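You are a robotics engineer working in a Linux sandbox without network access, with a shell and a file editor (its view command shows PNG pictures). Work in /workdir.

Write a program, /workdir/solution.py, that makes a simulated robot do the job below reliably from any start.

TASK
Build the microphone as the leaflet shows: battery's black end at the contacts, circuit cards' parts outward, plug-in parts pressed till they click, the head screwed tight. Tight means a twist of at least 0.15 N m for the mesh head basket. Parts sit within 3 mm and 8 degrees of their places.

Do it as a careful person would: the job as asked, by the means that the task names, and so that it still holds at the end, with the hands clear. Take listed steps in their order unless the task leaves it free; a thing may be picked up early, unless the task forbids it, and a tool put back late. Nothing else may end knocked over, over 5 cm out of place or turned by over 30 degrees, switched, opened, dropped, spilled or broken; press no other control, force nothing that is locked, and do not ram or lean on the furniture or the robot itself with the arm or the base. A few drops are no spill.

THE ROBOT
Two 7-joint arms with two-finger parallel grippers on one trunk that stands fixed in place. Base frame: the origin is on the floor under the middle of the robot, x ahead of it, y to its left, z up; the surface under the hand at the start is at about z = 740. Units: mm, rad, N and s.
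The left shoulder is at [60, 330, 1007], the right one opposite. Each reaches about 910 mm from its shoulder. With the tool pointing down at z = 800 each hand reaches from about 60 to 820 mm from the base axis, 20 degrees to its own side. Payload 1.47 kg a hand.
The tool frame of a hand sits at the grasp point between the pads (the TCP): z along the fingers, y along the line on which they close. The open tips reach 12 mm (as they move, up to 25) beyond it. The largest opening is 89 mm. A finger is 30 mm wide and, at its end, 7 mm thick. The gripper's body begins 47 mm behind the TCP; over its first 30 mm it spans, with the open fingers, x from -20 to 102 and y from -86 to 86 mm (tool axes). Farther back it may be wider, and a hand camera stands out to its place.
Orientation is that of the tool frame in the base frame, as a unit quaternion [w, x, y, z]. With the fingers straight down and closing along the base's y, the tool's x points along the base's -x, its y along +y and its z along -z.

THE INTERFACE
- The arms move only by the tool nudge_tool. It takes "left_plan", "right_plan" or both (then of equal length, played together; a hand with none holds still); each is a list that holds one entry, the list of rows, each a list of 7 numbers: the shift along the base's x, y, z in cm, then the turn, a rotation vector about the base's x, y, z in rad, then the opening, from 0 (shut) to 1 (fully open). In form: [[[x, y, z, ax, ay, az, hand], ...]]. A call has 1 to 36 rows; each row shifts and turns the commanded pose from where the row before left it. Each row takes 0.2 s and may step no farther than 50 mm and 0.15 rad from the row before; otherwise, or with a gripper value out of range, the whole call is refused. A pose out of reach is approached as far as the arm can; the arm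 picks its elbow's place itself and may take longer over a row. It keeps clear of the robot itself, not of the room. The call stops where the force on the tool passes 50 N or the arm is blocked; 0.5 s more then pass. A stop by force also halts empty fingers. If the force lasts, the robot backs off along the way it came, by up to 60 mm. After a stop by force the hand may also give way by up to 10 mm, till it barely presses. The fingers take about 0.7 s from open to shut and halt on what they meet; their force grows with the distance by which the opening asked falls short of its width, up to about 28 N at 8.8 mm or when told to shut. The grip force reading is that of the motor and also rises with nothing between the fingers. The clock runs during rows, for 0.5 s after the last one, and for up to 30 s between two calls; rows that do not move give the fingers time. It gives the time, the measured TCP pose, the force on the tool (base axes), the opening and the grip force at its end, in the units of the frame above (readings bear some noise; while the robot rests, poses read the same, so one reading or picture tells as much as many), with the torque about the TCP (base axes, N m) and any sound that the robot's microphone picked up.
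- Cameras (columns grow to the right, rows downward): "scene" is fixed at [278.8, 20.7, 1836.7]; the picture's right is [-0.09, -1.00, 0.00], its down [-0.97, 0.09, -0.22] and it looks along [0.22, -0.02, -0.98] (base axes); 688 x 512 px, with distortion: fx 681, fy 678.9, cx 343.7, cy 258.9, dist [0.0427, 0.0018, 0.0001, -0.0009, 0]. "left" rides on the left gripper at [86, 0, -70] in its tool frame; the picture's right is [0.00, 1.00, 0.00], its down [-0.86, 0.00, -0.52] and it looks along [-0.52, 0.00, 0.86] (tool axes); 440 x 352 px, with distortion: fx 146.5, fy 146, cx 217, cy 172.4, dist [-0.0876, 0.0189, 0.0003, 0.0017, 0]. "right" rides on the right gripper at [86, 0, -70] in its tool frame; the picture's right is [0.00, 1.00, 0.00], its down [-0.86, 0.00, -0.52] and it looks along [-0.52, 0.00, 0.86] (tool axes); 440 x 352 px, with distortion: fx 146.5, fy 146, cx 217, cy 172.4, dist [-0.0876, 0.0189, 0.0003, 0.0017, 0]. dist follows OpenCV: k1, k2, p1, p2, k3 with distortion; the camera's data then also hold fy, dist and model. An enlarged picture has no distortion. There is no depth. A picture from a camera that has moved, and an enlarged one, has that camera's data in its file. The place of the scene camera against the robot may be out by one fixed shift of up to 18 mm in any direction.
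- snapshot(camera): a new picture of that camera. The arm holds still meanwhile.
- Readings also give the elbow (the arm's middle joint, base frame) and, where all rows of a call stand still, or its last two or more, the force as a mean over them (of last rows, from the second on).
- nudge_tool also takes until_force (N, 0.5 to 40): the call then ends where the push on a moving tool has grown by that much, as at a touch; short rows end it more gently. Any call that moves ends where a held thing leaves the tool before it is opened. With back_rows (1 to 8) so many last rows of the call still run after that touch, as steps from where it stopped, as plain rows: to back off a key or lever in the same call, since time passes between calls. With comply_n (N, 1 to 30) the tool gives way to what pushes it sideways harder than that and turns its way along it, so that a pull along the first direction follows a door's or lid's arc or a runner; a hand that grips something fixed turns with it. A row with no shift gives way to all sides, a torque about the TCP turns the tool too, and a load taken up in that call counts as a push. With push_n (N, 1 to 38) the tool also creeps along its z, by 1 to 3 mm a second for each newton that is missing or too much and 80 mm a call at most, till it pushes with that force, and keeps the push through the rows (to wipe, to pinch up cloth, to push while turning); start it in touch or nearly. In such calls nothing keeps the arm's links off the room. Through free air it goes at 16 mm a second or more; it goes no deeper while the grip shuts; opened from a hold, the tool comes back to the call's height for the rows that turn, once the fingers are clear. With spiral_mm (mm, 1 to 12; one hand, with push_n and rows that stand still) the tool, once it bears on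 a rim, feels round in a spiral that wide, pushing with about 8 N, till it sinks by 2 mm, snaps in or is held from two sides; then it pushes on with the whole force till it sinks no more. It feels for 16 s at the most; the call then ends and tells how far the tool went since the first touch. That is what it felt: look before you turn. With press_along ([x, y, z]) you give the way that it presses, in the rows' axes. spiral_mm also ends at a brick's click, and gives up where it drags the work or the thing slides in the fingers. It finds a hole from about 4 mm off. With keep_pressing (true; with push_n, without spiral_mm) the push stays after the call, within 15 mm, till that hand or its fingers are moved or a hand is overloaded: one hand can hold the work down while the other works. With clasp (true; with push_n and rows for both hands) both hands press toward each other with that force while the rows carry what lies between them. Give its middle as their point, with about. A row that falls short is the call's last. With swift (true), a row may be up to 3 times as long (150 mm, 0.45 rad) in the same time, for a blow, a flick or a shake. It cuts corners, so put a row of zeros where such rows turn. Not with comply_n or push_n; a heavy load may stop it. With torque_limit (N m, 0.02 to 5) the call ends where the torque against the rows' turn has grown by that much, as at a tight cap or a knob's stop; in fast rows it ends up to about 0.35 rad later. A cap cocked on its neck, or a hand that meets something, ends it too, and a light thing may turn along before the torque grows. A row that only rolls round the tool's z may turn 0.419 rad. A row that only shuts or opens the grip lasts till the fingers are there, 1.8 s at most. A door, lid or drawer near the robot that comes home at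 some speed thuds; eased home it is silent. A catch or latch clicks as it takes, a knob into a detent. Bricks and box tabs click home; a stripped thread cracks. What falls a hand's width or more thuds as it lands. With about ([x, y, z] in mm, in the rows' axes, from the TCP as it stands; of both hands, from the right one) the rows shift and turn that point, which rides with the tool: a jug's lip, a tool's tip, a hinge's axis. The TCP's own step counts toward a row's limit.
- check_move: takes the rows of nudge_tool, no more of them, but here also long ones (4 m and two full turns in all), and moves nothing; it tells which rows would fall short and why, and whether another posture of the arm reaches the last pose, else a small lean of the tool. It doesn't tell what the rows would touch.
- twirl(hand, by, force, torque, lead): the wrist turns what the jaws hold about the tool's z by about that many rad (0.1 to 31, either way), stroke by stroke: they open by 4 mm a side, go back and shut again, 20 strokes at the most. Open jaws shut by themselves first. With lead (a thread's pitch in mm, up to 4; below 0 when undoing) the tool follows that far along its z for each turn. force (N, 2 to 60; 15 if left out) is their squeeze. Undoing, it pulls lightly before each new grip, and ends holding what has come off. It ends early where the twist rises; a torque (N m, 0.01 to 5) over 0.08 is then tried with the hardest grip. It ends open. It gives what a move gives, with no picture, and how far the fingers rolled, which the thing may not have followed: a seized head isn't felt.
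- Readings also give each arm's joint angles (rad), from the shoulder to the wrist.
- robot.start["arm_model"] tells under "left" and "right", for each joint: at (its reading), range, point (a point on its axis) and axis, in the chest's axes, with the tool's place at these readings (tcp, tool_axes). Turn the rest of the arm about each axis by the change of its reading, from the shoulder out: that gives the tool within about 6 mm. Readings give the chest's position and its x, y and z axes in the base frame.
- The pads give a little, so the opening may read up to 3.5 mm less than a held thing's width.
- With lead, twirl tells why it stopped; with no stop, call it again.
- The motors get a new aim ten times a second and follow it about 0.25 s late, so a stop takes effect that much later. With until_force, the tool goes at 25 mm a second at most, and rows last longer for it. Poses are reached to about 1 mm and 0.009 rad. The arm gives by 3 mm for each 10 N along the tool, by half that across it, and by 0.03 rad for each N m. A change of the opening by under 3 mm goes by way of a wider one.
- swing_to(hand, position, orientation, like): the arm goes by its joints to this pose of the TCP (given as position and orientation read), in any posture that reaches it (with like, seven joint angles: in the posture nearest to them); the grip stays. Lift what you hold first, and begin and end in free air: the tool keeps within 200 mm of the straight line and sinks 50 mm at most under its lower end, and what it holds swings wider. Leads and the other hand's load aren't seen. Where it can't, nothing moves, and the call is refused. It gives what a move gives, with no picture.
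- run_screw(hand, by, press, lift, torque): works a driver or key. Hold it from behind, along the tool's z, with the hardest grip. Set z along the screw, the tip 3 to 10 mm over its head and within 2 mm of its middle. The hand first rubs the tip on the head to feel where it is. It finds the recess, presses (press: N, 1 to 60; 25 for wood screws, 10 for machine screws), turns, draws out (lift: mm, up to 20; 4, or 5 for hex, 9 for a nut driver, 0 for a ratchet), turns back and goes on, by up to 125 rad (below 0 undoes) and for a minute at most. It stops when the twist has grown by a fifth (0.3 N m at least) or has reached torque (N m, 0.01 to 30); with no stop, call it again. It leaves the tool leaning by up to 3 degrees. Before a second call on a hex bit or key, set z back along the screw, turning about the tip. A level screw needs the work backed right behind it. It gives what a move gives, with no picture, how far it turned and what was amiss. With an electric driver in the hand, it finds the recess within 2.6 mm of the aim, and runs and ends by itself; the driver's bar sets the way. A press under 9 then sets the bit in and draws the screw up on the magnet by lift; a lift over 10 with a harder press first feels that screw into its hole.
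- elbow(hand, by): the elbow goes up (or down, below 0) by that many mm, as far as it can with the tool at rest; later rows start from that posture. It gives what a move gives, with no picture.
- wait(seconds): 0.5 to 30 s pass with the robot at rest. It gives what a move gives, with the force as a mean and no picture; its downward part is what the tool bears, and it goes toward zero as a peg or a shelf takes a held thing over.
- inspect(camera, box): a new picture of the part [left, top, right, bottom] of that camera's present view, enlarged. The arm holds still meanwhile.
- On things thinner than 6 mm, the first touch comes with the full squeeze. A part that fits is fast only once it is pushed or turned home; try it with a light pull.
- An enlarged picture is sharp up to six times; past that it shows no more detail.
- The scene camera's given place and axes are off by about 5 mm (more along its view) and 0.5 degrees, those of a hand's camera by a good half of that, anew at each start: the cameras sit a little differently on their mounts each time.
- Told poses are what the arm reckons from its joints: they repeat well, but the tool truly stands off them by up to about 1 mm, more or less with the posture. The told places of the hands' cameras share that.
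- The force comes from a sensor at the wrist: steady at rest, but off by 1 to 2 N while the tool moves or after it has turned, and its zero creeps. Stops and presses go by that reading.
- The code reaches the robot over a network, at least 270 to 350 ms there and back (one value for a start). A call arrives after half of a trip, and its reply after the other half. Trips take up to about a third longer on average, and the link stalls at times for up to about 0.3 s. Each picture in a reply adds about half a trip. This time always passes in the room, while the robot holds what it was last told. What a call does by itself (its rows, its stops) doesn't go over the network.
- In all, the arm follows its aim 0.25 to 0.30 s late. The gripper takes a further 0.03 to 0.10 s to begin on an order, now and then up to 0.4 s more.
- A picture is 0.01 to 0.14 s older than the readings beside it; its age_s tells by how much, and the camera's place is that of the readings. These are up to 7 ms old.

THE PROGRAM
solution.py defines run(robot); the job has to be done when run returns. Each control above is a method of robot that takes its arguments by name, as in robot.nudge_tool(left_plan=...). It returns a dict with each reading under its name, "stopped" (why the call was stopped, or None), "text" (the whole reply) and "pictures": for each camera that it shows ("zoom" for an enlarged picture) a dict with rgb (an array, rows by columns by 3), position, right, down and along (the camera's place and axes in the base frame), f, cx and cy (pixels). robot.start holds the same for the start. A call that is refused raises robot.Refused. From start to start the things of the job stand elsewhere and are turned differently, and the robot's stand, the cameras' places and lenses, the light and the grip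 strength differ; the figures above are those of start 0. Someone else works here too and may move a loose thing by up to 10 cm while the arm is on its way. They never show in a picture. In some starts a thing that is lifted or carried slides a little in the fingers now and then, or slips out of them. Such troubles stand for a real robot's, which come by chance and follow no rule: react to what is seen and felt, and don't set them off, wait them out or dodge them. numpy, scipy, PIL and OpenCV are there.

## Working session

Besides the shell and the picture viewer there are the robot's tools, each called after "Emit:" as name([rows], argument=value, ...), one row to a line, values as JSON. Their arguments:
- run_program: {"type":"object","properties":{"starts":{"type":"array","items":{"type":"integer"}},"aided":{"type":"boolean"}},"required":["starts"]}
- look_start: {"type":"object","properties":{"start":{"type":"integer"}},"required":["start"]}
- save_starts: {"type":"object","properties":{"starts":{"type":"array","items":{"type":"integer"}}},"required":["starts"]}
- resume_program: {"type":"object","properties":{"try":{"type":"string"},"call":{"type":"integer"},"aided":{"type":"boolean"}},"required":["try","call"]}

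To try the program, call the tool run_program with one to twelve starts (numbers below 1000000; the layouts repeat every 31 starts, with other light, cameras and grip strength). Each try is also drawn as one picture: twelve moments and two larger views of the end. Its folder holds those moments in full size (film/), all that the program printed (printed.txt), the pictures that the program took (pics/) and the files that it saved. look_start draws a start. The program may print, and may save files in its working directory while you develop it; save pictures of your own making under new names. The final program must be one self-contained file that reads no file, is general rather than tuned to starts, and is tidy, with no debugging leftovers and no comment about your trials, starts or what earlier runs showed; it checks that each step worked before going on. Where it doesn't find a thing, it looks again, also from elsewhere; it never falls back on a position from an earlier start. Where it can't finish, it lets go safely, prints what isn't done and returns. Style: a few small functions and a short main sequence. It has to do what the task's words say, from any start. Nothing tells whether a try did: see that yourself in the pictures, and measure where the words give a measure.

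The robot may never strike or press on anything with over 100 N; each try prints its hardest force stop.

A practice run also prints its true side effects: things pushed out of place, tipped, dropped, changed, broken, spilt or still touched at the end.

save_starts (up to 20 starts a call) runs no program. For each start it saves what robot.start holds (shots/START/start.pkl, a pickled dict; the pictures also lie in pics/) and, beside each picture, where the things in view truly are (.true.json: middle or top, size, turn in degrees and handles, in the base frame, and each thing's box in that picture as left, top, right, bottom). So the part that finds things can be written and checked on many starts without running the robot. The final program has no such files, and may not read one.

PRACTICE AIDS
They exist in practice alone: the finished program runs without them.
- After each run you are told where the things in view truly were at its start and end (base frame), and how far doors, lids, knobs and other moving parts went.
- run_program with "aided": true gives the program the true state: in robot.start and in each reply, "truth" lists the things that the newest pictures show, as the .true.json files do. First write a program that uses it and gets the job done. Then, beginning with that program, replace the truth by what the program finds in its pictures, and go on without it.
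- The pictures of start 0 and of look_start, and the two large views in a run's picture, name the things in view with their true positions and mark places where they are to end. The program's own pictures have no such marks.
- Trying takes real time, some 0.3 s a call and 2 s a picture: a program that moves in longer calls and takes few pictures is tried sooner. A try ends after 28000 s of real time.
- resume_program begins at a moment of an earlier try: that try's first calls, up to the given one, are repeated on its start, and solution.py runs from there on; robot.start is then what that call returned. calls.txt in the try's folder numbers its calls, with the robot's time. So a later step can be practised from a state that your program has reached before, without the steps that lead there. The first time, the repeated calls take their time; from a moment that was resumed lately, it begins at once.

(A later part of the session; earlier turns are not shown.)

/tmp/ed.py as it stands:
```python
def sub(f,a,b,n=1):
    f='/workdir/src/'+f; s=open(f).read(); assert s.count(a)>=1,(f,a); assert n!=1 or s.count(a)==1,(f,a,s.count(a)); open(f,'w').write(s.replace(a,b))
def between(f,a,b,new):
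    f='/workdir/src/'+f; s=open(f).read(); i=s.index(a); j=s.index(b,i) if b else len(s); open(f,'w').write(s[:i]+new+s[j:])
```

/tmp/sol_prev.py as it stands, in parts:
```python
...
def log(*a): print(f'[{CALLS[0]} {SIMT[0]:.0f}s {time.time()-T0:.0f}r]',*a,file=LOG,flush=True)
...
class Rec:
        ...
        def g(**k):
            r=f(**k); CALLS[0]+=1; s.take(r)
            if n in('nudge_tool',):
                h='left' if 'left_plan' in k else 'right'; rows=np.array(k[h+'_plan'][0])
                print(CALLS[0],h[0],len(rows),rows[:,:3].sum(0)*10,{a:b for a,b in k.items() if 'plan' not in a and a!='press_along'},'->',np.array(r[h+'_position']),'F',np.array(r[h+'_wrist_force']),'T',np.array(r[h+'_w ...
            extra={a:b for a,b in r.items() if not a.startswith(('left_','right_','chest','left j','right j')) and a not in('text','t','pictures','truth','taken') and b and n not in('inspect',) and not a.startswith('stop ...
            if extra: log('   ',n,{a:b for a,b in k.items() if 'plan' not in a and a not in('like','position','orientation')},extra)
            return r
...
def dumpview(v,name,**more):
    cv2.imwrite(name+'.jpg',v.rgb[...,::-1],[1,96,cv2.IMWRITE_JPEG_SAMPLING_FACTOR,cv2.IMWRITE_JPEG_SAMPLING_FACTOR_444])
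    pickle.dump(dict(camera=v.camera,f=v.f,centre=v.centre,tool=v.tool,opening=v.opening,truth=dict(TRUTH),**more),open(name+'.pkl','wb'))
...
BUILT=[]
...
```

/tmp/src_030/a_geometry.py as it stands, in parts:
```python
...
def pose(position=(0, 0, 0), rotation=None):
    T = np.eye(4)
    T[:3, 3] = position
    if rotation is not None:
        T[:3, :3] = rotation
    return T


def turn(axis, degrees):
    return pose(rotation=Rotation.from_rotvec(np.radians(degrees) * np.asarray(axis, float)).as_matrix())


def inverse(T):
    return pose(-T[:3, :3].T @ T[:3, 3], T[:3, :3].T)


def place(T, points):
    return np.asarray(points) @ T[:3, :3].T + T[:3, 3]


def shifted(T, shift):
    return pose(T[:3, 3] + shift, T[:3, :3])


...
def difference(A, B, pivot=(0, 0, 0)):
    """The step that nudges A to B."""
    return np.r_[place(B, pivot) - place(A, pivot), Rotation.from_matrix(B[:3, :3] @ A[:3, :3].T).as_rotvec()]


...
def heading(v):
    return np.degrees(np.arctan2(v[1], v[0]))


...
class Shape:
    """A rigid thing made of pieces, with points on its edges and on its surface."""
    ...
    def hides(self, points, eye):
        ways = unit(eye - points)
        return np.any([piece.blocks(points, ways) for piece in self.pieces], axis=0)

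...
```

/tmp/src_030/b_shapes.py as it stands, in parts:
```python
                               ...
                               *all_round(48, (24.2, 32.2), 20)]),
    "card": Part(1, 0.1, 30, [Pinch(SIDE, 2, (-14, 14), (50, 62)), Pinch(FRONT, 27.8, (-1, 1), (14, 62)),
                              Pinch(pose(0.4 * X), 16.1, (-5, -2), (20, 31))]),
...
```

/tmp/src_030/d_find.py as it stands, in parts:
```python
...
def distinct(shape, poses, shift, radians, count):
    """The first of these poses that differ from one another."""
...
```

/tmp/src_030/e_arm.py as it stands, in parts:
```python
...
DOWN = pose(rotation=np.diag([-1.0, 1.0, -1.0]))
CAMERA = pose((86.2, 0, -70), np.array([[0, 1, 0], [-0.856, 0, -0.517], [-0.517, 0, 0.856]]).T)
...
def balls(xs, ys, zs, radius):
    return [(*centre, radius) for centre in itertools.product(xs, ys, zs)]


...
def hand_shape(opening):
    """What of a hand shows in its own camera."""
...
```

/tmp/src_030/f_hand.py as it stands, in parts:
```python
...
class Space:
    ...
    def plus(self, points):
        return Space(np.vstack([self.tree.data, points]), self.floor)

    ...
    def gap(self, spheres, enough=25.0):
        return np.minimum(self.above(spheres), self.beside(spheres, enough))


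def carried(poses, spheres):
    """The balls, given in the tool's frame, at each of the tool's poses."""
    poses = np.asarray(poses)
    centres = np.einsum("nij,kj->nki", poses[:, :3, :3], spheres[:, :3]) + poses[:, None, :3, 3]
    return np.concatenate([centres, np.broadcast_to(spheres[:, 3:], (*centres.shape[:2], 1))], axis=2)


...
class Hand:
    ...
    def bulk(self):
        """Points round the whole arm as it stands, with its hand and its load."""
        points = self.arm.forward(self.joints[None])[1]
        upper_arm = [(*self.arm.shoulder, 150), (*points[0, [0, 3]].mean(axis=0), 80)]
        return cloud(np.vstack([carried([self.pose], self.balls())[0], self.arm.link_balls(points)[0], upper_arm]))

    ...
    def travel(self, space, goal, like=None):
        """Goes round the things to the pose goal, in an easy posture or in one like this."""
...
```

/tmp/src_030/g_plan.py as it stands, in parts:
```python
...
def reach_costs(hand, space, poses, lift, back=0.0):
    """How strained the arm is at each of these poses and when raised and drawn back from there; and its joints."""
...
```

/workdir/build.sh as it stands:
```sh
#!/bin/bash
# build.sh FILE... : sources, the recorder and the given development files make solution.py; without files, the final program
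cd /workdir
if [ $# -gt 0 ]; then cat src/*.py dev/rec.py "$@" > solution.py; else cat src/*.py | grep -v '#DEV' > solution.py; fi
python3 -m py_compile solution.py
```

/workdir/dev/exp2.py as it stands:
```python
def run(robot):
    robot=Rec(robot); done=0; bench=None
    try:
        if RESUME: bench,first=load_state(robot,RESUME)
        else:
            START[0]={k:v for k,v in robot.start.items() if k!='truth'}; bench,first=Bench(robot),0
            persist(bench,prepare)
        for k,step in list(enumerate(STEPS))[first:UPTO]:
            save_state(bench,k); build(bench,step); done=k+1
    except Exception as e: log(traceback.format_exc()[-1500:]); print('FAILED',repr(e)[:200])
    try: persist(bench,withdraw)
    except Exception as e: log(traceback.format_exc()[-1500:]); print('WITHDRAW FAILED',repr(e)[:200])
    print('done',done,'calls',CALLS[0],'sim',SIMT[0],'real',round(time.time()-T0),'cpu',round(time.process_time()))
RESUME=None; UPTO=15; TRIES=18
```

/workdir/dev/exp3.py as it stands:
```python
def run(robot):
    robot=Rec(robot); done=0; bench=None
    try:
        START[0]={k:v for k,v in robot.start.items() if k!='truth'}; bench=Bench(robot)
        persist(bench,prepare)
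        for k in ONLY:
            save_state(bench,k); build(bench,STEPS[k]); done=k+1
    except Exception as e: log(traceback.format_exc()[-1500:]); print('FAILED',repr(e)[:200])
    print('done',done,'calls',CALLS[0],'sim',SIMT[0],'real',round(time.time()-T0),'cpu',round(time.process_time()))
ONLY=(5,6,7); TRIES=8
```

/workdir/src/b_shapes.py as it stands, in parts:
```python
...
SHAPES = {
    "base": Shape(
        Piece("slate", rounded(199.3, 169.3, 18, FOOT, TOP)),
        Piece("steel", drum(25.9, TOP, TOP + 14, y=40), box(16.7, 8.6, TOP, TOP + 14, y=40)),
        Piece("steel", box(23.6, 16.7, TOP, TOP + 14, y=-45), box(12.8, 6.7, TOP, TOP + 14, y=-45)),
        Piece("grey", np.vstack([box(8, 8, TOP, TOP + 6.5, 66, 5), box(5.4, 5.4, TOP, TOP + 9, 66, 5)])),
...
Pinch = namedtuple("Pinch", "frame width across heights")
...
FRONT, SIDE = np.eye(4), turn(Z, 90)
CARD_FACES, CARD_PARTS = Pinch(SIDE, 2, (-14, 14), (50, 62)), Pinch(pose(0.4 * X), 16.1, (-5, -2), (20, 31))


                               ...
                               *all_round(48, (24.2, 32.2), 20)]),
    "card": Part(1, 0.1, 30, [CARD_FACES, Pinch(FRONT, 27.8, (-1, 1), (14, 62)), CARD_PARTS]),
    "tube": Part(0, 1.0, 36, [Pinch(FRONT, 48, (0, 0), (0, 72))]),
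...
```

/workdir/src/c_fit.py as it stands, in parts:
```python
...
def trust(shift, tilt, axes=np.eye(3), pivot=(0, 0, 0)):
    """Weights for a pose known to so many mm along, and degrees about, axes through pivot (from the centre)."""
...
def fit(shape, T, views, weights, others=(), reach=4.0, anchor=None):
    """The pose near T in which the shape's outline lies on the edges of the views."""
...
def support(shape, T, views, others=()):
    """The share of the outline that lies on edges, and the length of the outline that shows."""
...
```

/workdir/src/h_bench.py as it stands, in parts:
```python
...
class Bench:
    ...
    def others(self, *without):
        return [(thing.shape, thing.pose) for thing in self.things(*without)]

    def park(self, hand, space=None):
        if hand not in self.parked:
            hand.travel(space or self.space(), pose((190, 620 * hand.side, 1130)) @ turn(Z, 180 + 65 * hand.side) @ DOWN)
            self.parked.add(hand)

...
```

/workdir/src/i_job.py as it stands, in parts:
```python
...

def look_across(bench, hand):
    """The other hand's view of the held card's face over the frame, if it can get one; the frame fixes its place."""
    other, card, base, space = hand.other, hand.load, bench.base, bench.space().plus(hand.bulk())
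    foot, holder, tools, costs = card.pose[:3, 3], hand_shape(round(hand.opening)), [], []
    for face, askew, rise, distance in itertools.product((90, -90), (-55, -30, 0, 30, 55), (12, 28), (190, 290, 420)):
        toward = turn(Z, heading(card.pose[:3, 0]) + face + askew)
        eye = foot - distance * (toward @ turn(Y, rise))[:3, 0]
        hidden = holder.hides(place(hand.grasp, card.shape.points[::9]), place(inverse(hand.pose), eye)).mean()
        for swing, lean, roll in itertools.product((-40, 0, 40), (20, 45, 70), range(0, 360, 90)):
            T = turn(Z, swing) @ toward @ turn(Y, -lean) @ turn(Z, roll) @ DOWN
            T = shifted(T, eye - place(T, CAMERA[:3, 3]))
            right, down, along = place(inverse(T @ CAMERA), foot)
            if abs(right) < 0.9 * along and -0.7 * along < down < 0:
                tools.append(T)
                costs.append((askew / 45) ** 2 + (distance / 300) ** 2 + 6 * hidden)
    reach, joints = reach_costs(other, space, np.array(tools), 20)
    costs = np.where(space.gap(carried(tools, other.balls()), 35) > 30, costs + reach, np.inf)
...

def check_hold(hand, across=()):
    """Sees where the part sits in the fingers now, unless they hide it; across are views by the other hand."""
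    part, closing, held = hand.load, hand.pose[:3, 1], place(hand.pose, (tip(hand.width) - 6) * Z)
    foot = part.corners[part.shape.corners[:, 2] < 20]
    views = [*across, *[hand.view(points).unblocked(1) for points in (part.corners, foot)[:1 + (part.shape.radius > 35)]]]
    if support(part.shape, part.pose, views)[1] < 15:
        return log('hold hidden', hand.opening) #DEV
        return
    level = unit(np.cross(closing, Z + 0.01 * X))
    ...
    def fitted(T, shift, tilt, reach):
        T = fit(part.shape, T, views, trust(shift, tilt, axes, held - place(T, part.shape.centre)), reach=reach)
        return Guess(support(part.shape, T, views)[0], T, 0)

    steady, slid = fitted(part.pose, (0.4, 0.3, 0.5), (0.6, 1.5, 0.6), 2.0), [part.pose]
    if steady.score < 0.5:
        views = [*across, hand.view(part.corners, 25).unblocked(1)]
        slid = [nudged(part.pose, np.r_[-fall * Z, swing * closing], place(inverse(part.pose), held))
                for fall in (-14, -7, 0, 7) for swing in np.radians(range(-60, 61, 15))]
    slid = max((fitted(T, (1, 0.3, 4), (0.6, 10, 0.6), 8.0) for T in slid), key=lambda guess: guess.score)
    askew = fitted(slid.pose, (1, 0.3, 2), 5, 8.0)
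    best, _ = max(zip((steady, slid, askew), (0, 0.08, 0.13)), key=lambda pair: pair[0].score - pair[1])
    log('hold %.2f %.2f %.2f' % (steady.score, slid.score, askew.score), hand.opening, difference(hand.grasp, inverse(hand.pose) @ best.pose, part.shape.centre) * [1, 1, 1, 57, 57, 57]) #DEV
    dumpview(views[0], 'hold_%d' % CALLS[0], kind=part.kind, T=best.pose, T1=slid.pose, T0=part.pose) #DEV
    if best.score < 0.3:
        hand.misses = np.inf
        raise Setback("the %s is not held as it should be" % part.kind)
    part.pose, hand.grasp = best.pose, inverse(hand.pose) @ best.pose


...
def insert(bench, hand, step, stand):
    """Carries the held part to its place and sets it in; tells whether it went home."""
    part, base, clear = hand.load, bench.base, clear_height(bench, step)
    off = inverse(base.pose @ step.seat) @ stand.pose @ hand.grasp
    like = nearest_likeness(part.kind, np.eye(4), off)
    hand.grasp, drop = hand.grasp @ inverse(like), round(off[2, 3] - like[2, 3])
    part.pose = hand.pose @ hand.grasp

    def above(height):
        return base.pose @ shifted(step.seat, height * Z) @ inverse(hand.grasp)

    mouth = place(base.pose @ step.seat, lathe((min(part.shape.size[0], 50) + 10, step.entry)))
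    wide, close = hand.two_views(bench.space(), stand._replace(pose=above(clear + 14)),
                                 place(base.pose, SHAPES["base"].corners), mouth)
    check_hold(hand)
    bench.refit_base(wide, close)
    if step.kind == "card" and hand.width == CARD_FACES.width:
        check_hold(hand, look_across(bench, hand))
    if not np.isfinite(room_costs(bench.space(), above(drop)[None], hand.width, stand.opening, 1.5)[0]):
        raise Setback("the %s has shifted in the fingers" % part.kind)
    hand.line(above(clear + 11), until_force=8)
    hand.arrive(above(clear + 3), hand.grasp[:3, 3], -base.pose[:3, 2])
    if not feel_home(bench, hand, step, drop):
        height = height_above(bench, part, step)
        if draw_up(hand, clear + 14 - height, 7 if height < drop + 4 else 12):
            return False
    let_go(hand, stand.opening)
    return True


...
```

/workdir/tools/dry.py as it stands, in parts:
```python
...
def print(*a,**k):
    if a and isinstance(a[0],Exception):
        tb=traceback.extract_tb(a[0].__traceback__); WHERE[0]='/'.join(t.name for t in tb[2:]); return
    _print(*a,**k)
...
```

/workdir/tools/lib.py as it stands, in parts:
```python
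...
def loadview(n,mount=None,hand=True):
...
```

```bash
cd /workdir; cat tools/det.py | head -60; grep -n "went" runs/032_start24/log.txt | sed -n '14,30p' | cut -c1-120; ls runs/032_start24 | grep "across\|over_[0-9]\|hold_3"
```

```text
exec(open('/workdir/tools/surv.py').read())
os.chdir('/tmp'); exec(open('/workdir/dev/rec.py').read()); os.chdir('/workdir')
def log(*a): print(*a,flush=True)
def dumpview(*a,**k): pass
class FakeRobot:
    Refused=RuntimeError
    def __init__(s,n): s.start=pickle.load(open(f'/workdir/shots/{n}/start.pkl','rb'))
def alltruth(n):
    th={}
    for c in ['scene','left','right']:
        for t in json.load(open(f'/workdir/shots/{n}/pics/000_{c}.true.json'))['things']: th[(t['name'],tuple(t['centre']))]=t
    TRUTH.clear()
    for t in th.values(): TRUTH.setdefault(t['name'],[]).append(t)
def detect(run,show=None,which=1):
    t0=time.time(); n=int(run.split('start')[1])%31; b=Bench(FakeRobot(n%20)); alltruth(n) if n<20 else TRUTH.clear()
    name=lambda h:(sorted(glob.glob(f'{run}/over_{h}_*.pkl'),key=lambda f:int(f.split('_')[-1][:-4])) or [f'{run}/{h}.pkl']*2)[which][:-4]
    hv=[(h,loadview(name(h.name))) for h in b.hands]
    for h,v in hv: h.white=mat_tint(v)
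    S=[Sight(v,h.white,np.array([600,0,749])) for h,v in hv]
    b.set_mat(find_mat(S)); b.leaflet.pose=find_leaflet(S,b.mat)
    L=log; globals()['log']=lambda *a:L(n,*a,'%.0fs'%(time.time()-t0)) if a[0]=='survey' else 0
    b.find_base(hv); b.read_overviews(hv); globals()['log']=L
    if show:
        items=b.others()+[(SHAPES['mat'],b.mat)]
        ims=[overlay(v,items,1,gamma=.7) for h,v in hv]; cv2.imwrite(show,cv2.resize(np.hstack(ims)[...,::-1],None,fx=.7,fy=.7,interpolation=cv2.INTER_AREA))
    return b,hv
if __name__=='__main__':
    for a in sys.argv[1:]: detect('runs/'+a,f'view/d{a}.png')
21:[92 165s 244r]    went True [ 0.92  0.69 -0.28  1.38  0.33  0.85 -0.47] 
27:[102 187s 272r]    went True [ 0.77  0.01 -0.57  2.43  0.17  0.45 -0.41] 
28:[105 190s 278r]    went True [ 0.79  0.24 -0.56  2.13  0.36  0.56 -0.49] 
44:[122 221s 326r]    went True [ 0.74  1.02 -0.43  0.87  0.9   1.12  1.78] 
45:[125 225s 330r]    went True [ 0.74  0.92 -0.44  1.18  0.98  1.02  1.56] 
53:[137 250s 361r]    went True [ 0.72  0.26 -0.43  1.67 -0.44  1.18 -1.57] 
54:[140 253s 365r]    went True [ 0.84  0.28 -0.43  1.77 -0.45  1.13 -1.43] 
59:[144 258s 373r]    went True [ 0.02 -0.79 -0.68  2.02 -0.47  1.77  0.54] 
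60:[145 260s 375r]    went True [ 0.74  0.27 -0.46  1.66 -0.42  1.18 -1.59] 
61:[148 262s 379r]    went True [ 0.82  0.28 -0.41  1.76 -0.45  1.14 -1.42] 
66:[152 266s 386r]    went True [ 0.02 -0.79 -0.68  2.02 -0.47  1.77  0.54] 
67:[153 268s 389r]    went True [ 0.72  0.27 -0.44  1.66 -0.43  1.18 -1.59] 
68:[156 271s 393r]    went True [ 0.8   0.28 -0.38  1.76 -0.46  1.13 -1.42] 
73:[160 275s 399r]    went True [ 0.02 -0.79 -0.68  2.02 -0.47  1.77  0.54] 
75:[162 288s 416r]    went True [ 1.16  0.63 -0.67  1.66  0.45  1.01  1.92] 
77:[166 299s 426r]    went True [ 0.77 -0.18 -0.86  1.57 -0.11  1.43 -0.1 ] 
78:[168 304s 430r]    went True [ 0.7  -0.16 -0.81  1.56 -0.09  1.43 -0.11] 
across_226.jpg
across_226.pkl
across_330.jpg
across_330.pkl
hold_308.jpg
hold_308.pkl
hold_320.jpg
hold_320.pkl
hold_327.jpg
hold_327.pkl
hold_332.jpg
hold_332.pkl
over_312.jpg
over_312.pkl
```

```bash
cd /workdir; export OMP_NUM_THREADS=1 OPENBLAS_NUM_THREADS=1; grep -n "def loadview" -A12 tools/surv.py; cat > /tmp/flip.py <<'E'
__name__='x'
import sys; sys.argv=['x']
exec(open('/workdir/tools/det.py').read())
UP=pose(62*Z)@turn(Y,180); s=SHAPES['card']; bits=Shape(*s.pieces[1:])
fs=sorted(glob.glob('runs/032*/over_[0-9]*.pkl')+glob.glob('runs/032*/across_*.pkl')+glob.glob('runs/032*/hold_*.pkl')+glob.glob('runs/02[79]*/over_[0-9]*.pkl'))
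for f in fs:
    v=loadview(f[:-4]); d=v.d
    if d['kind']!='card': continue
    T=fit(s,d['T'],[v],trust(1.5,2),(),4.0); U=fit(s,T@UP,[v],trust(1.5,2),(),2.0)
    print(f[5:-4],'%.2f/%.0f %.2f/%.0f'%(*support(s,T,[v]),*support(s,U,[v])),'bits %.2f/%.0f %.2f/%.0f'%(*support(bits,T,[v],[(Shape(s.pieces[0]),T)]),*support(bits,T@UP,[v],[(Shape(s.pieces[0]),T)])))
E
python3 /tmp/flip.py
```

```text
027_start11/over_314 0.84/238 0.74/236 bits 0.74/89 0.44/83
027_start5/over_479 0.82/270 0.74/270 bits 0.63/66 0.24/65
029_start16/over_444 0.74/170 0.61/163 bits 0.68/75 0.36/69
029_start6/over_615 0.67/247 0.63/248 bits 0.66/89 0.55/91
032_start21/across_187 0.84/247 0.85/247 bits 0.00/0 0.00/0
032_start21/hold_134 0.91/103 0.90/105 bits 0.00/0 0.76/2
032_start21/hold_141 0.88/103 0.88/105 bits 0.00/0 0.70/2
032_start21/hold_165 0.88/85 0.88/75 bits 0.96/11 0.59/10
032_start21/hold_177 0.75/134 0.81/131 bits 0.42/43 0.30/33
032_start21/hold_184 0.76/134 0.75/83 bits 0.45/43 0.37/33
032_start21/hold_188 0.84/247 0.85/247 bits 0.00/0 0.00/0
032_start21/over_170 0.72/271 0.74/270 bits 0.43/92 0.44/92
032_start24/across_226 0.54/256 0.56/256 bits 0.00/0 0.00/0
032_start24/across_330 0.42/404 0.61/419 bits 0.11/171 0.38/171
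032_start24/hold_135 0.81/205 0.71/183 bits 0.76/81 0.46/69
032_start24/hold_143 0.81/208 0.69/142 bits 0.69/84 0.38/77
032_start24/hold_151 0.81/205 0.71/185 bits 0.69/84 0.38/77
032_start24/hold_159 0.80/159 0.69/141 bits 0.64/64 0.20/53
032_start24/hold_227 0.54/256 0.56/256 bits 0.00/0 0.00/0
032_start24/hold_263 0.73/206 0.49/204 bits 0.56/119 0.15/121
032_start24/hold_308 0.94/119 0.95/119 bits 0.00/0 0.00/0
032_start24/hold_320 0.71/189 0.78/160 bits 0.44/79 0.50/58
032_start24/hold_327 0.67/185 0.77/159 bits 0.39/79 0.52/57
032_start24/hold_332 0.42/403 0.60/419 bits 0.11/171 0.32/171
032_start24/over_312 0.45/248 0.51/245 bits 0.32/92 0.40/87
```

```bash
cd /workdir; python3 - <<'E'
exec(open('/tmp/ed.py').read())
between('i_job.py','def look_across(bench, hand):','def check_hold(hand, across=()):','''def places_across(space, hand):
    """Poses from which the other hand sees a face of the card that this one holds; the best first."""
    card, space, tools, costs = hand.load, space.plus(hand.bulk()), [], []
    for face, askew, rise, distance in itertools.product((90, -90), (-55, -30, 0, 30, 55), (12, 28), (190, 290, 420)):
        toward = turn(Z, heading(card.pose[:3, 0]) + face + askew)
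        eye = card.pose[:3, 3] - distance * (toward @ turn(Y, rise))[:3, 0]
        hidden = hand_shape(2).hides(place(hand.grasp, card.shape.points[::9]), place(inverse(hand.pose), eye)).mean()
        for swing, lean, roll in itertools.product((-40, 0, 40), (20, 45, 70), range(0, 360, 90)):
            T = turn(Z, swing) @ toward @ turn(Y, -lean) @ turn(Z, roll) @ DOWN
            T = shifted(T, eye - place(T, CAMERA[:3, 3]))
            right, down, along = place(inverse(T @ CAMERA), card.pose[:3, 3])
            if abs(right) < 0.9 * along and -0.7 * along < down < 0:
                tools.append(T)
                costs.append((askew / 45) ** 2 + (distance / 300) ** 2 + 6 * hidden + 1.5 * (face < 0))
    tools = np.array(tools)
    gaps = np.min([space.gap(carried(pose(lift * Z) @ tools, hand.other.balls()), 35) for lift in (0, 90, 180)], axis=0)
    costs = np.where(gaps > 30, costs + reach_costs(hand.other, space, tools, 20)[0], np.inf)
    log('across', np.isfinite(costs).sum(), '%.1f' % costs.min(), place(inverse(card.pose) @ tools[costs.argmin()], CAMERA[:3, 3])) #DEV
    return distinct(card.shape, tools[np.argsort(costs)[:np.isfinite(costs).sum()]], 180, np.inf, 3)


def look_across(bench, hand):
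    """The other hand's view of the held card over the frame, if it can get one; the frame fixes the camera's place."""
    other, card, base = hand.other, hand.load, bench.base
    for T in places_across(bench.space(), hand):
        bench.parked.discard(other)
        try:
            other.travel(bench.space(), T)
        except Setback as setback:
            print(setback)
            continue
        view = other.view(np.vstack([card.corners, card.corners - 75 * Z]))
        view.blockers = [(hand_shape(round(hand.opening)), hand.pose)]
        seen = fit(base.shape, base.pose, [view], trust(2.5, 0.3), [(card.shape, card.pose), *bench.others(base)], 4.0)
        log('   frame across', difference(base.pose, seen, 130 * Z) * [1, 1, 1, 57, 57, 57], support(base.shape, seen, [view])[0]) #DEV
        view.camera = base.pose @ inverse(seen) @ view.camera
        dumpview(view, 'across_%d' % CALLS[0], kind='card', T=card.pose, base=base.pose, built=BUILT[:]) #DEV
        return [view]
    return []


''')
sub('i_job.py','''    best, _ = max(zip((steady, slid, askew), (0, 0.08, 0.13)), key=lambda pair: pair[0].score - pair[1])
    log('hold %.2f %.2f %.2f' % (steady.score, slid.score, askew.score),''','''    upended = [fitted(slid.pose @ pose(2 * part.shape.centre * Z) @ turn(Y, 180), (1, 0.3, 2), 2, 2.0) for _ in across]
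    best, _ = max(zip((steady, slid, askew, *upended), (0, 0.08, 0.13, 0.14)), key=lambda pair: pair[0].score - pair[1])
    log('hold', np.round([g.score for g in (steady, slid, askew, *upended)], 2),''')
sub('i_job.py','''    if step.kind == "card" and hand.width == CARD_FACES.width:
        check_hold(hand, look_across(bench, hand))
''','''    if step.kind == "card":
        check_hold(hand, look_across(bench, hand))
        bench.park(hand.other)
''')
sub('b_shapes.py','''CARD_FACES, CARD_PARTS = Pinch(SIDE, 2, (-14, 14), (50, 62)), Pinch(pose(0.4 * X), 16.1, (-5, -2), (20, 31))
''','''CARD_PARTS = Pinch(pose(0.4 * X), 16.1, (-5, -2), (20, 31))
''')
sub('b_shapes.py','[CARD_FACES, Pinch(FRONT','[Pinch(SIDE, 2, (-14, 14), (50, 62)), Pinch(FRONT')
sub('i_job.py','''        hidden = hand_shape(2).hides(place(hand.grasp, card.shape.points[::9]), place(inverse(hand.pose), eye)).mean()
''','''        hidden = holder.hides(place(hand.grasp, card.shape.points[::9]), place(inverse(hand.pose), eye)).mean()
''')
sub('i_job.py','''    card, space, tools, costs = hand.load, space.plus(hand.bulk()), [], []
''','''    card, holder, space, tools, costs = hand.load, hand_shape(round(hand.opening)), space.plus(hand.bulk()), [], []
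''')
E
sed -n 200,230p src/a_geometry.py; ./build.sh dev/exp3.py
```

```text
class Shape:
    """A rigid thing made of pieces, with points on its edges and on its surface."""

    def __init__(self, *pieces):
        self.pieces = pieces
        self.corners = np.vstack([piece.corners for piece in pieces])
        low, high = self.corners.min(axis=0), self.corners.max(axis=0)
        self.centre, self.size = (low + high) / 2, high - low
        self.radius = norm(self.corners - self.centre).max()
        self.step = float(np.clip(self.radius / 11, 1.3, 4.0))
        edges = [piece.edges(min(self.step, 2.0)) for piece in pieces]
        for k, earlier in enumerate(edges):
            for later in edges[k + 1:]:
                later[cKDTree(earlier[:, :3]).query(later[:, :3])[0] < 0.8, 12] *= 0.3
        self.edges = np.vstack(edges)
        skins = [piece.skin(self.step) for piece in pieces]
        skin = np.vstack(skins)
        bare = ~np.any([piece.holds(skin[:, :3] + 0.05 * skin[:, 3:]) for piece in pieces], axis=0)
        self.skin, self.bulk = skin[bare], skin[bare, :3].mean(axis=0)
        self.points = np.vstack([self.skin[:, :3], self.edges[:, :3]])
        self.paints = np.repeat([piece.paint for piece in pieces], [len(rows) for rows in skins])[bare]

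    def hides(self, points, eye):
        ways = unit(eye - points)
        return np.any([piece.blocks(points, ways) for piece in self.pieces], axis=0)

    def outline(self, eye):
        """The rows of the edge points that show from eye: creases and the silhouette."""
        rows = self.edges
```

```bash
cd /workdir; ./build.sh dev/exp2.py
```

```text
(no output)
```

Emit:
run_program(starts=[52,55,31,35,42,36], aided=true)

```text
start 52: the program ran to its end; ended at 1313 s after 744 calls; force stops 0; side effects: none; picture: runs/033_start52/film.png
truly, at the start (base frame, mm): microphone desk base middle [650.0, -110.0, 768.0], turned -90.0 degrees; rubber damping ring middle [593.0, 84.0, 756.0], turned -39.0 degrees; preamp circuit card middle [731.0, 150.0, 780.0], turned -90.0 degrees; preamp circuit card middle [731.0, 225.0, 780.0], turned -90.0 degrees; microphone body tube middle [698.0, 337.0, 780.0], turned 128.0 degrees; brass trim ring middle [635.0, -295.0, 765.0], turned -90.0 degrees; nine volt battery middle [458.0, 132.0, 756.0], turned 64.0 degrees; microphone frame middle [790.0, -190.0, 805.0], turned -177.0 degrees; capsule deck middle [801.0, 8.0, 757.0], turned 173.0 degrees; capsule saddle middle [604.0, 347.0, 753.0], turned -5.0 degrees; microphone capsule middle [571.0, 149.0, 754.0], turned 75.0 degrees; mesh head basket middle [529.0, -377.0, 785.0], turned 91.0 degrees; battery cover middle [500.0, -214.0, 760.0], turned 159.0 degrees; gain knob middle [608.0, -352.0, 758.0], turned -49.0 degrees; mute button cap middle [650.0, -240.0, 756.0], turned -141.0 degrees; pop filter middle [695.0, -430.0, 850.0], turned -90.0 degrees
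truly, at the end (base frame, mm): microphone desk base middle [653.0, -111.0, 768.0], turned -88.0 degrees; rubber damping ring middle [693.0, -109.0, 780.0], turned -22.0 degrees; preamp circuit card middle [686.0, -110.0, 844.0], turned -88.0 degrees; preamp circuit card middle [701.0, -109.0, 844.0], turned 92.0 degrees; microphone body tube middle [694.0, -110.0, 843.0], turned 43.0 degrees; brass trim ring middle [694.0, -109.0, 887.0], turned -73.0 degrees; nine volt battery middle [626.0, -45.0, 782.0], turned -88.0 degrees; microphone frame middle [693.0, -110.0, 831.0], turned -88.0 degrees; capsule deck middle [693.0, -110.0, 889.0], turned 92.0 degrees; capsule saddle middle [693.0, -110.0, 898.0], turned -89.0 degrees; microphone capsule middle [693.0, -110.0, 923.0], turned 92.0 degrees; mesh head basket middle [693.0, -110.0, 928.0], turned -174.0 degrees; battery cover middle [626.0, -46.0, 784.0], turned 92.0 degrees; gain knob middle [607.0, -178.0, 785.0], turned -3.0 degrees; mute button cap middle [660.0, -177.0, 783.0], turned -178.0 degrees; pop filter middle [608.0, -112.0, 874.0], turned -89.0 degrees
the fingers did not close on the saddle
the saddle is not where it was seen
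done 15 calls 744 sim 1313.0 real 1769 cpu 218

start 55: the program ran to its end; ended at 1370 s after 719 calls; force stops 0; side effects: none; picture: runs/033_start55/film.png
truly, at the start (base frame, mm): microphone desk base middle [630.0, -171.0, 768.0], turned 117.0 degrees; rubber damping ring middle [411.0, -8.0, 756.0], turned -116.0 degrees; preamp circuit card middle [669.0, 93.0, 780.0], turned -90.0 degrees; preamp circuit card middle [669.0, 168.0, 780.0], turned -90.0 degrees; microphone body tube middle [557.0, 310.0, 776.0], turned -40.0 degrees; brass trim ring middle [572.0, -352.0, 765.0], turned -90.0 degrees; nine volt battery middle [415.0, 68.0, 758.0], turned 142.0 degrees; microphone frame middle [591.0, 150.0, 805.0], turned -33.0 degrees; capsule deck middle [736.0, 196.0, 758.0], turned 65.0 degrees; capsule saddle middle [474.0, 191.0, 761.0], turned 123.0 degrees; microphone capsule middle [413.0, 197.0, 754.0], turned -54.0 degrees; mesh head basket middle [574.0, -520.0, 785.0], turned -6.0 degrees; battery cover middle [453.0, -217.0, 760.0], turned -37.0 degrees; gain knob middle [434.0, -426.0, 758.0], turned -16.0 degrees; mute button cap middle [669.0, -447.0, 756.0], turned 146.0 degrees; pop filter middle [632.0, -487.0, 850.0], turned -90.0 degrees
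truly, at the end (base frame, mm): microphone desk base middle [629.0, -171.0, 768.0], turned 117.0 degrees; rubber damping ring middle [595.0, -189.0, 780.0], turned 76.0 degrees; preamp circuit card middle [600.0, -186.0, 844.0], turned 117.0 degrees; preamp circuit card middle [588.0, -193.0, 844.0], turned -62.0 degrees; microphone body tube middle [594.0, -190.0, 843.0], turned 167.0 degrees; brass trim ring middle [594.0, -190.0, 887.0], turned -90.0 degrees; nine volt battery middle [681.0, -218.0, 782.0], turned 118.0 degrees; microphone frame middle [594.0, -190.0, 831.0], turned -63.0 degrees; capsule deck middle [594.0, -190.0, 889.0], turned -64.0 degrees; capsule saddle middle [594.0, -190.0, 898.0], turned -62.0 degrees; microphone capsule middle [594.0, -190.0, 923.0], turned 116.0 degrees; mesh head basket middle [594.0, -190.0, 928.0], turned -82.0 degrees; battery cover middle [682.0, -219.0, 784.0], turned -63.0 degrees; gain knob middle [642.0, -91.0, 785.0], turned 102.0 degrees; mute button cap middle [595.0, -115.0, 783.0], turned -152.0 degrees; pop filter middle [670.0, -151.0, 874.0], turned 117.0 degrees
the saddle has shifted in the fingers
done 15 calls 719 sim 1369.8 real 1812 cpu 172

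start 31: the program ran to its end; ended at 1297 s after 682 calls; force stops 0; side effects: none; picture: runs/033_start31/film.png
truly, at the start (base frame, mm): microphone desk base middle [500.0, -10.0, 768.0], turned -90.0 degrees; rubber damping ring middle [308.0, 77.0, 754.0], turned 61.0 degrees; preamp circuit card middle [581.0, 250.0, 780.0], turned -90.0 degrees; preamp circuit card middle [581.0, 325.0, 780.0], turned -90.0 degrees; microphone body tube middle [644.0, 73.0, 785.0], turned -28.0 degrees; brass trim ring middle [485.0, -195.0, 765.0], turned -90.0 degrees; nine volt battery middle [343.0, 239.0, 758.0], turned -82.0 degrees; microphone frame middle [473.0, 184.0, 771.0], turned -78.0 degrees; capsule deck middle [504.0, 329.0, 758.0], turned -23.0 degrees; capsule saddle middle [643.0, 302.0, 761.0], turned 135.0 degrees; microphone capsule middle [349.0, 0.0, 754.0], turned -88.0 degrees; mesh head basket middle [625.0, -208.0, 785.0], turned 132.0 degrees; battery cover middle [308.0, 369.0, 759.0], turned -52.0 degrees; gain knob middle [386.0, 154.0, 758.0], turned -176.0 degrees; mute button cap middle [297.0, 0.0, 747.0], turned -103.0 degrees; pop filter middle [545.0, -330.0, 850.0], turned -90.0 degrees
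truly, at the end (base frame, mm): microphone desk base middle [500.0, -10.0, 768.0], turned -90.0 degrees; rubber damping ring middle [540.0, -11.0, 780.0], turned 116.0 degrees; preamp circuit card middle [532.0, -11.0, 844.0], turned -90.0 degrees; preamp circuit card middle [547.0, -10.0, 844.0], turned 90.0 degrees; microphone body tube middle [539.0, -11.0, 843.0], turned 155.0 degrees; brass trim ring middle [540.0, -11.0, 887.0], turned -45.0 degrees; nine volt battery middle [475.0, 56.0, 782.0], turned -90.0 degrees; microphone frame middle [540.0, -11.0, 831.0], turned 90.0 degrees; capsule deck middle [540.0, -11.0, 889.0], turned -90.0 degrees; capsule saddle middle [540.0, -11.0, 898.0], turned 90.0 degrees; microphone capsule middle [540.0, -11.0, 923.0], turned 91.0 degrees; mesh head basket middle [540.0, -11.0, 928.0], turned 153.0 degrees; battery cover middle [475.0, 56.0, 784.0], turned 90.0 degrees; gain knob middle [451.0, -76.0, 785.0], turned -146.0 degrees; mute button cap middle [504.0, -76.0, 783.0], turned 90.0 degrees; pop filter middle [455.0, -10.0, 874.0], turned -90.0 degrees
done 15 calls 682 sim 1296.9 real 1700 cpu 181

start 35: the program ran to its end; ended at 1962 s after 1009 calls; force stops 0; side effects: none; picture: runs/033_start35/film.png
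truly, at the start (base frame, mm): microphone desk base middle [550.0, -60.0, 768.0], turned -90.0 degrees; rubber damping ring middle [681.0, 29.0, 756.0], turned -124.0 degrees; preamp circuit card middle [631.0, 200.0, 780.0], turned -90.0 degrees; preamp circuit card middle [631.0, 275.0, 780.0], turned -90.0 degrees; microphone body tube middle [389.0, 312.0, 785.0], turned -124.0 degrees; brass trim ring middle [535.0, -245.0, 765.0], turned -90.0 degrees; nine volt battery middle [576.0, 158.0, 758.0], turned -166.0 degrees; microphone frame middle [343.0, 207.0, 796.0], turned -172.0 degrees; capsule deck middle [384.0, 79.0, 758.0], turned -15.0 degrees; capsule saddle middle [643.0, 316.0, 761.0], turned 25.0 degrees; microphone capsule middle [680.0, 205.0, 754.0], turned 137.0 degrees; mesh head basket middle [452.0, -258.0, 785.0], turned -107.0 degrees; battery cover middle [426.0, 167.0, 760.0], turned 129.0 degrees; gain knob middle [331.0, -155.0, 749.0], turned 116.0 degrees; mute button cap middle [532.0, -448.0, 756.0], turned 123.0 degrees; pop filter middle [595.0, -380.0, 850.0], turned -90.0 degrees
truly, at the end (base frame, mm): microphone desk base middle [550.0, -60.0, 768.0], turned -90.0 degrees; rubber damping ring middle [590.0, -60.0, 780.0], turned -35.0 degrees; preamp circuit card middle [598.0, -60.0, 844.0], turned 91.0 degrees; preamp circuit card middle [583.0, -60.0, 844.0], turned -90.0 degrees; microphone body tube middle [591.0, -60.0, 843.0], turned -81.0 degrees; brass trim ring middle [591.0, -60.0, 887.0], turned 165.0 degrees; nine volt battery middle [526.0, 6.0, 782.0], turned -89.0 degrees; microphone frame middle [590.0, -60.0, 831.0], turned -90.0 degrees; capsule deck middle [590.0, -60.0, 889.0], turned 91.0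 degrees; capsule saddle middle [590.0, -60.0, 898.0], turned 90.0 degrees; microphone capsule middle [590.0, -60.0, 923.0], turned 90.0 degrees; mesh head basket middle [590.0, -60.0, 928.0], turned -121.0 degrees; battery cover middle [526.0, 6.0, 784.0], turned 90.0 degrees; gain knob middle [502.0, -126.0, 785.0], turned -79.0 degrees; mute button cap middle [555.0, -126.0, 783.0], turned 0.0 degrees; pop filter middle [505.0, -60.0, 874.0], turned -91.0 degrees
the battery does not go in
the deck does not go in
the deck does not go in
the deck does not go in
done 15 calls 1009 sim 1961.4 real 2690 cpu 213

start 42: the program ran to its end; ended at 1448 s after 699 calls; force stops 0; side effects: none; picture: runs/033_start42/film.png
truly, at the start (base frame, mm): microphone desk base middle [644.0, -162.0, 768.0], turned -90.0 degrees; rubber damping ring middle [445.0, -224.0, 752.0], turned 56.0 degrees; preamp circuit card middle [727.0, 98.0, 780.0], turned -90.0 degrees; preamp circuit card middle [728.0, 173.0, 780.0], turned -90.0 degrees; microphone body tube middle [830.0, -210.0, 764.0], turned -82.0 degrees; brass trim ring middle [628.0, -346.0, 765.0], turned -90.0 degrees; nine volt battery middle [669.0, 134.0, 758.0], turned 132.0 degrees; microphone frame middle [654.0, 99.0, 772.0], turned -132.0 degrees; capsule deck middle [509.0, 136.0, 758.0], turned 156.0 degrees; capsule saddle middle [485.0, 229.0, 761.0], turned 159.0 degrees; microphone capsule middle [786.0, 74.0, 754.0], turned 145.0 degrees; mesh head basket middle [543.0, -314.0, 785.0], turned 167.0 degrees; battery cover middle [551.0, 256.0, 760.0], turned -59.0 degrees; gain knob middle [491.0, -160.0, 758.0], turned 97.0 degrees; mute button cap middle [566.0, -399.0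, 756.0], turned -21.0 degrees; pop filter middle [687.0, -482.0, 850.0], turned -90.0 degrees
truly, at the end (base frame, mm): microphone desk base middle [646.0, -161.0, 768.0], turned -90.0 degrees; rubber damping ring middle [686.0, -162.0, 780.0], turned -94.0 degrees; preamp circuit card middle [693.0, -162.0, 844.0], turned 89.0 degrees; preamp circuit card middle [678.0, -161.0, 844.0], turned -91.0 degrees; microphone body tube middle [686.0, -162.0, 843.0], turned 174.0 degrees; brass trim ring middle [686.0, -161.0, 887.0], turned -1.0 degrees; nine volt battery middle [620.0, -95.0, 782.0], turned -90.0 degrees; microphone frame middle [686.0, -162.0, 831.0], turned 89.0 degrees; capsule deck middle [686.0, -162.0, 889.0], turned 90.0 degrees; capsule saddle middle [686.0, -162.0, 898.0], turned -90.0 degrees; microphone capsule middle [686.0, -162.0, 923.0], turned 90.0 degrees; mesh head basket middle [686.0, -162.0, 928.0], turned -41.0 degrees; battery cover middle [621.0, -95.0, 784.0], turned -90.0 degrees; gain knob middle [597.0, -227.0, 785.0], turned 66.0 degrees; mute button cap middle [650.0, -227.0, 783.0], turned 90.0 degrees; pop filter middle [601.0, -161.0, 874.0], turned -88.0 degrees
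done 15 calls 699 sim 1447.3 real 1872 cpu 200

start 36: the program ran to its end; ended at 1875 s after 1044 calls; force stops 0; side effects: none; picture: runs/033_start36/film.png
truly, at the start (base frame, mm): microphone desk base middle [728.0, -162.0, 768.0], turned 176.0 degrees; rubber damping ring middle [454.0, -69.0, 753.0], turned -174.0 degrees; preamp circuit card middle [731.0, 150.0, 780.0], turned -90.0 degrees; preamp circuit card middle [731.0, 225.0, 780.0], turned -90.0 degrees; microphone body tube middle [474.0, 22.0, 785.0], turned 107.0 degrees; brass trim ring middle [635.0, -295.0, 765.0], turned -90.0 degrees; nine volt battery middle [488.0, 194.0, 758.0], turned 69.0 degrees; microphone frame middle [859.0, -36.0, 770.0], turned 91.0 degrees; capsule deck middle [868.0, 198.0, 749.0], turned 70.0 degrees; capsule saddle middle [627.0, -39.0, 761.0], turned -154.0 degrees; microphone capsule middle [705.0, -21.0, 754.0], turned -80.0 degrees; mesh head basket middle [574.0, -185.0, 785.0], turned -180.0 degrees; battery cover middle [482.0, 265.0, 760.0], turned -92.0 degrees; gain knob middle [447.0, 134.0, 749.0], turned 8.0 degrees; mute button cap middle [578.0, -378.0, 756.0], turned 127.0 degrees; pop filter middle [695.0, -430.0, 850.0], turned -90.0 degrees
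truly, at the end (base frame, mm): microphone desk base middle [728.0, -162.0, 768.0], turned 176.0 degrees; rubber damping ring middle [725.0, -202.0, 780.0], turned 90.0 degrees; preamp circuit card middle [725.0, -209.0, 844.0], turned -3.0 degrees; preamp circuit card middle [725.0, -194.0, 844.0], turned 177.0 degrees; microphone body tube middle [725.0, -202.0, 843.0], turned 22.0 degrees; brass trim ring middle [725.0, -202.0, 887.0], turned -49.0 degrees; nine volt battery middle [795.0, -143.0, 782.0], turned 176.0 degrees; microphone frame middle [725.0, -202.0, 831.0], turned 177.0 degrees; capsule deck middle [725.0, -202.0, 889.0], turned -4.0 degrees; capsule saddle middle [725.0, -202.0, 898.0], turned 176.0 degrees; microphone capsule middle [725.0, -202.0, 923.0], turned 176.0 degrees; mesh head basket middle [725.0, -202.0, 928.0], turned -180.0 degrees; battery cover middle [795.0, -142.0, 784.0], turned 175.0 degrees; gain knob middle [666.0, -109.0, 785.0], turned 139.0 degrees; mute button cap middle [662.0, -162.0, 783.0], turned 85.0 degrees; pop filter middle [731.0, -117.0, 874.0], turned 172.0 degrees
the mute cap is not where it was seen
the fingers did not close on the card
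the tube slipped out of the fingers
the capsule does not go in
the capsule has shifted in the fingers
done 15 calls 1044 sim 1874.4 real 2468 cpu 330
```

```bash
cd /workdir; grep -h "calib" runs/033*/log.txt | cut -c1-130 | sed -E 's/ +/ /g; s/z\([^)]*\)//'; grep -h -A3 "frame across" runs/033*/log.txt | grep "hold\|across\|tap" | sed -E 's/ [0-9]+s [0-9]+r\]/]/; s/ +/ /g' | cut -c1-120; grep -c " tap " runs/033*/log.txt
```

```text
[43 63s 78r] calib left base 4 (500.0,-8.8,747.6) yaw -89.9  [ 2.22 0.6 -0.35 -0.11 -0.1 0.11]
[50 89s 100r] calib right base 4 (499.6,-9.4,747.8) yaw -90.0  [-1.72 -1.39 -0.41 0.12 -0.05 0.1 ]
[43 65s 94r] calib left base 4 (550.3,-59.6,747.9) yaw -89.9  [ 1.8 2.19 -0.35 -0.35 0.05 0.02]
[50 92s 117r] calib right base 4 (549.8,-59.4,748.7) yaw -90.2  [ 2.42 0.05 -6.91 0.07 -0.24 0.22]
[43 58s 89r] calib left holders 4 (630.1,-110.0,748.8) yaw -90.0  [ 1.28 0.06 -0.61 0.14 0.42 0.15]
[50 84s 113r] calib right base 4 (728.0,-161.7,748.0) yaw 176.0  [-1.11 4.11 -0.99 -0.08 -0.22 0.05]
[43 68s 97r] calib left holders 4 (623.7,-161.6,748.8) yaw -90.6  [-0.41 -0.68 4.51 -0.17 0.22 0.26]
[50 94s 120r] calib right base 4 (644.3,-162.7,748.3) yaw -90.5  [ 0.6 0.74 -0.59 -0.16 -0.07 -0.14]
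[43 55s 74r] calib left holders 4 (629.7,-109.9,749.1) yaw -90.0  [-1.69 2.5 -0.36 0.15 0.05 0.03]
[50 80s 94r] calib right base 4 (650.3,-109.6,748.3) yaw -89.9  [-3.22 0.97 8.34 -0.16 -0.13 -0.17]
[43 62s 90r] calib left holders 4 (569.0,-167.3,749.7) yaw -89.9  [ 2.88 3.56 0.89 0.38 -0.16 0.05]
[50 87s 112r] calib right base 4 (628.5,-171.2,747.6) yaw 117.4  [-0.61 -1.1 2.69 0.02 0.03 0.03]
[313] frame across [-1.01 -1.01 -0.11 0.05 0.21 0.16] 0.6662535508569739
[314] hold [0.74 0.73 0.76 0.62] 2.0 [-0.04 -0.04 0.53 0.06 -0.33 0.22]
[349] frame across [-1.06 -0.87 0.03 0.09 0.24 -0.11] 0.7295706707075967
[350] hold [0.78 0.82 0.81 0.85] 2.0 [ 0.32 -0. -1.57 0.07 0.59 0.05]
[436] frame across [-0.65 0.1 1.67 0.17 -0.01 -0.3 ] 0.5358839255776856
[437] hold [0.72 0.68 0.74 0.61] 2.0 [-0.21 -0.07 0.07 0. 0.57 0.3 ]
[475] frame across [-1.04 -0.03 1.52 0.15 0.04 -0.05] 0.7155182902987473
[476] hold [0.85 0.86 0.86 0.85] 2.0 [-0.28 0.03 -0.12 0.02 0.47 -0.04]
[431] frame across [-1.13 2.55 2.18 0.08 -0.14 0.66] 0.632519263848001
[433] hold [0.15 0.58 0.56 0.5 ] 2.1 [11.93 0.83 11.53 -0.78 19.65 0.07]
[469] frame across [-0.16 1.61 1.23 -0.03 -0.08 0.02] 0.7184154658333939
[470] hold [0.78 0.78 0.78 0.79] 27.9 [-0.23 0.24 0.24 -0.18 0.03 -0.02]
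[335] frame across [-1.74 -1.74 0.71 0.15 0.27 0.2 ] 0.6327908093911631
[336] hold [0.71 0.72 0.76 0.52] 2.1 [-1.14 -0.46 -1.42 0.38 -1.2 0.64]
[380] frame across [-1.37 3.41 1.17 0.15 -0.09 0.06] 0.6899409062134406
[381] hold [0.75 0.72 0.73 0.72] 2.1 [-0.13 -0.03 -0.19 -0.22 0.43 0.03]
[319] frame across [-0.55 -0.31 1.65 -0.11 0.07 0.32] 0.7478879653547517
[320] hold [0.58 0.58 0.59 0.54] 28.0 [-0.89 -0.11 1.1 -0.03 0.11 0.37]
[371] frame across [-0.35 -0.21 0.42 0.05 0.13 0.06] 0.7254102046749806
[372] hold [0.79 0.82 0.82 0.82] 2.0 [-0.87 -0.01 1.61 0.02 0.39 0. ]
[334] frame across [ 2.33 1.72 2.63 -0.03 -0.41 0.56] 0.6188347963116425
[335] hold [0.6 0.6 0.54 0.56] 1.9 [-0.15 -0.11 0.34 0.1 0.04 0.19]
[373] frame across [-1.91 -1.62 0.54 0.12 -0.25 -0.1 ] 0.6200693155503987
[374] hold [0.63 0.63 0.67 0.55] 1.9 [ 0.46 -0.22 0.15 0.11 0.58 0.34]
runs/033_start31/log.txt:30
runs/033_start35/log.txt:149
runs/033_start36/log.txt:65
runs/033_start42/log.txt:31
runs/033_start52/log.txt:20
runs/033_start55/log.txt:45
```

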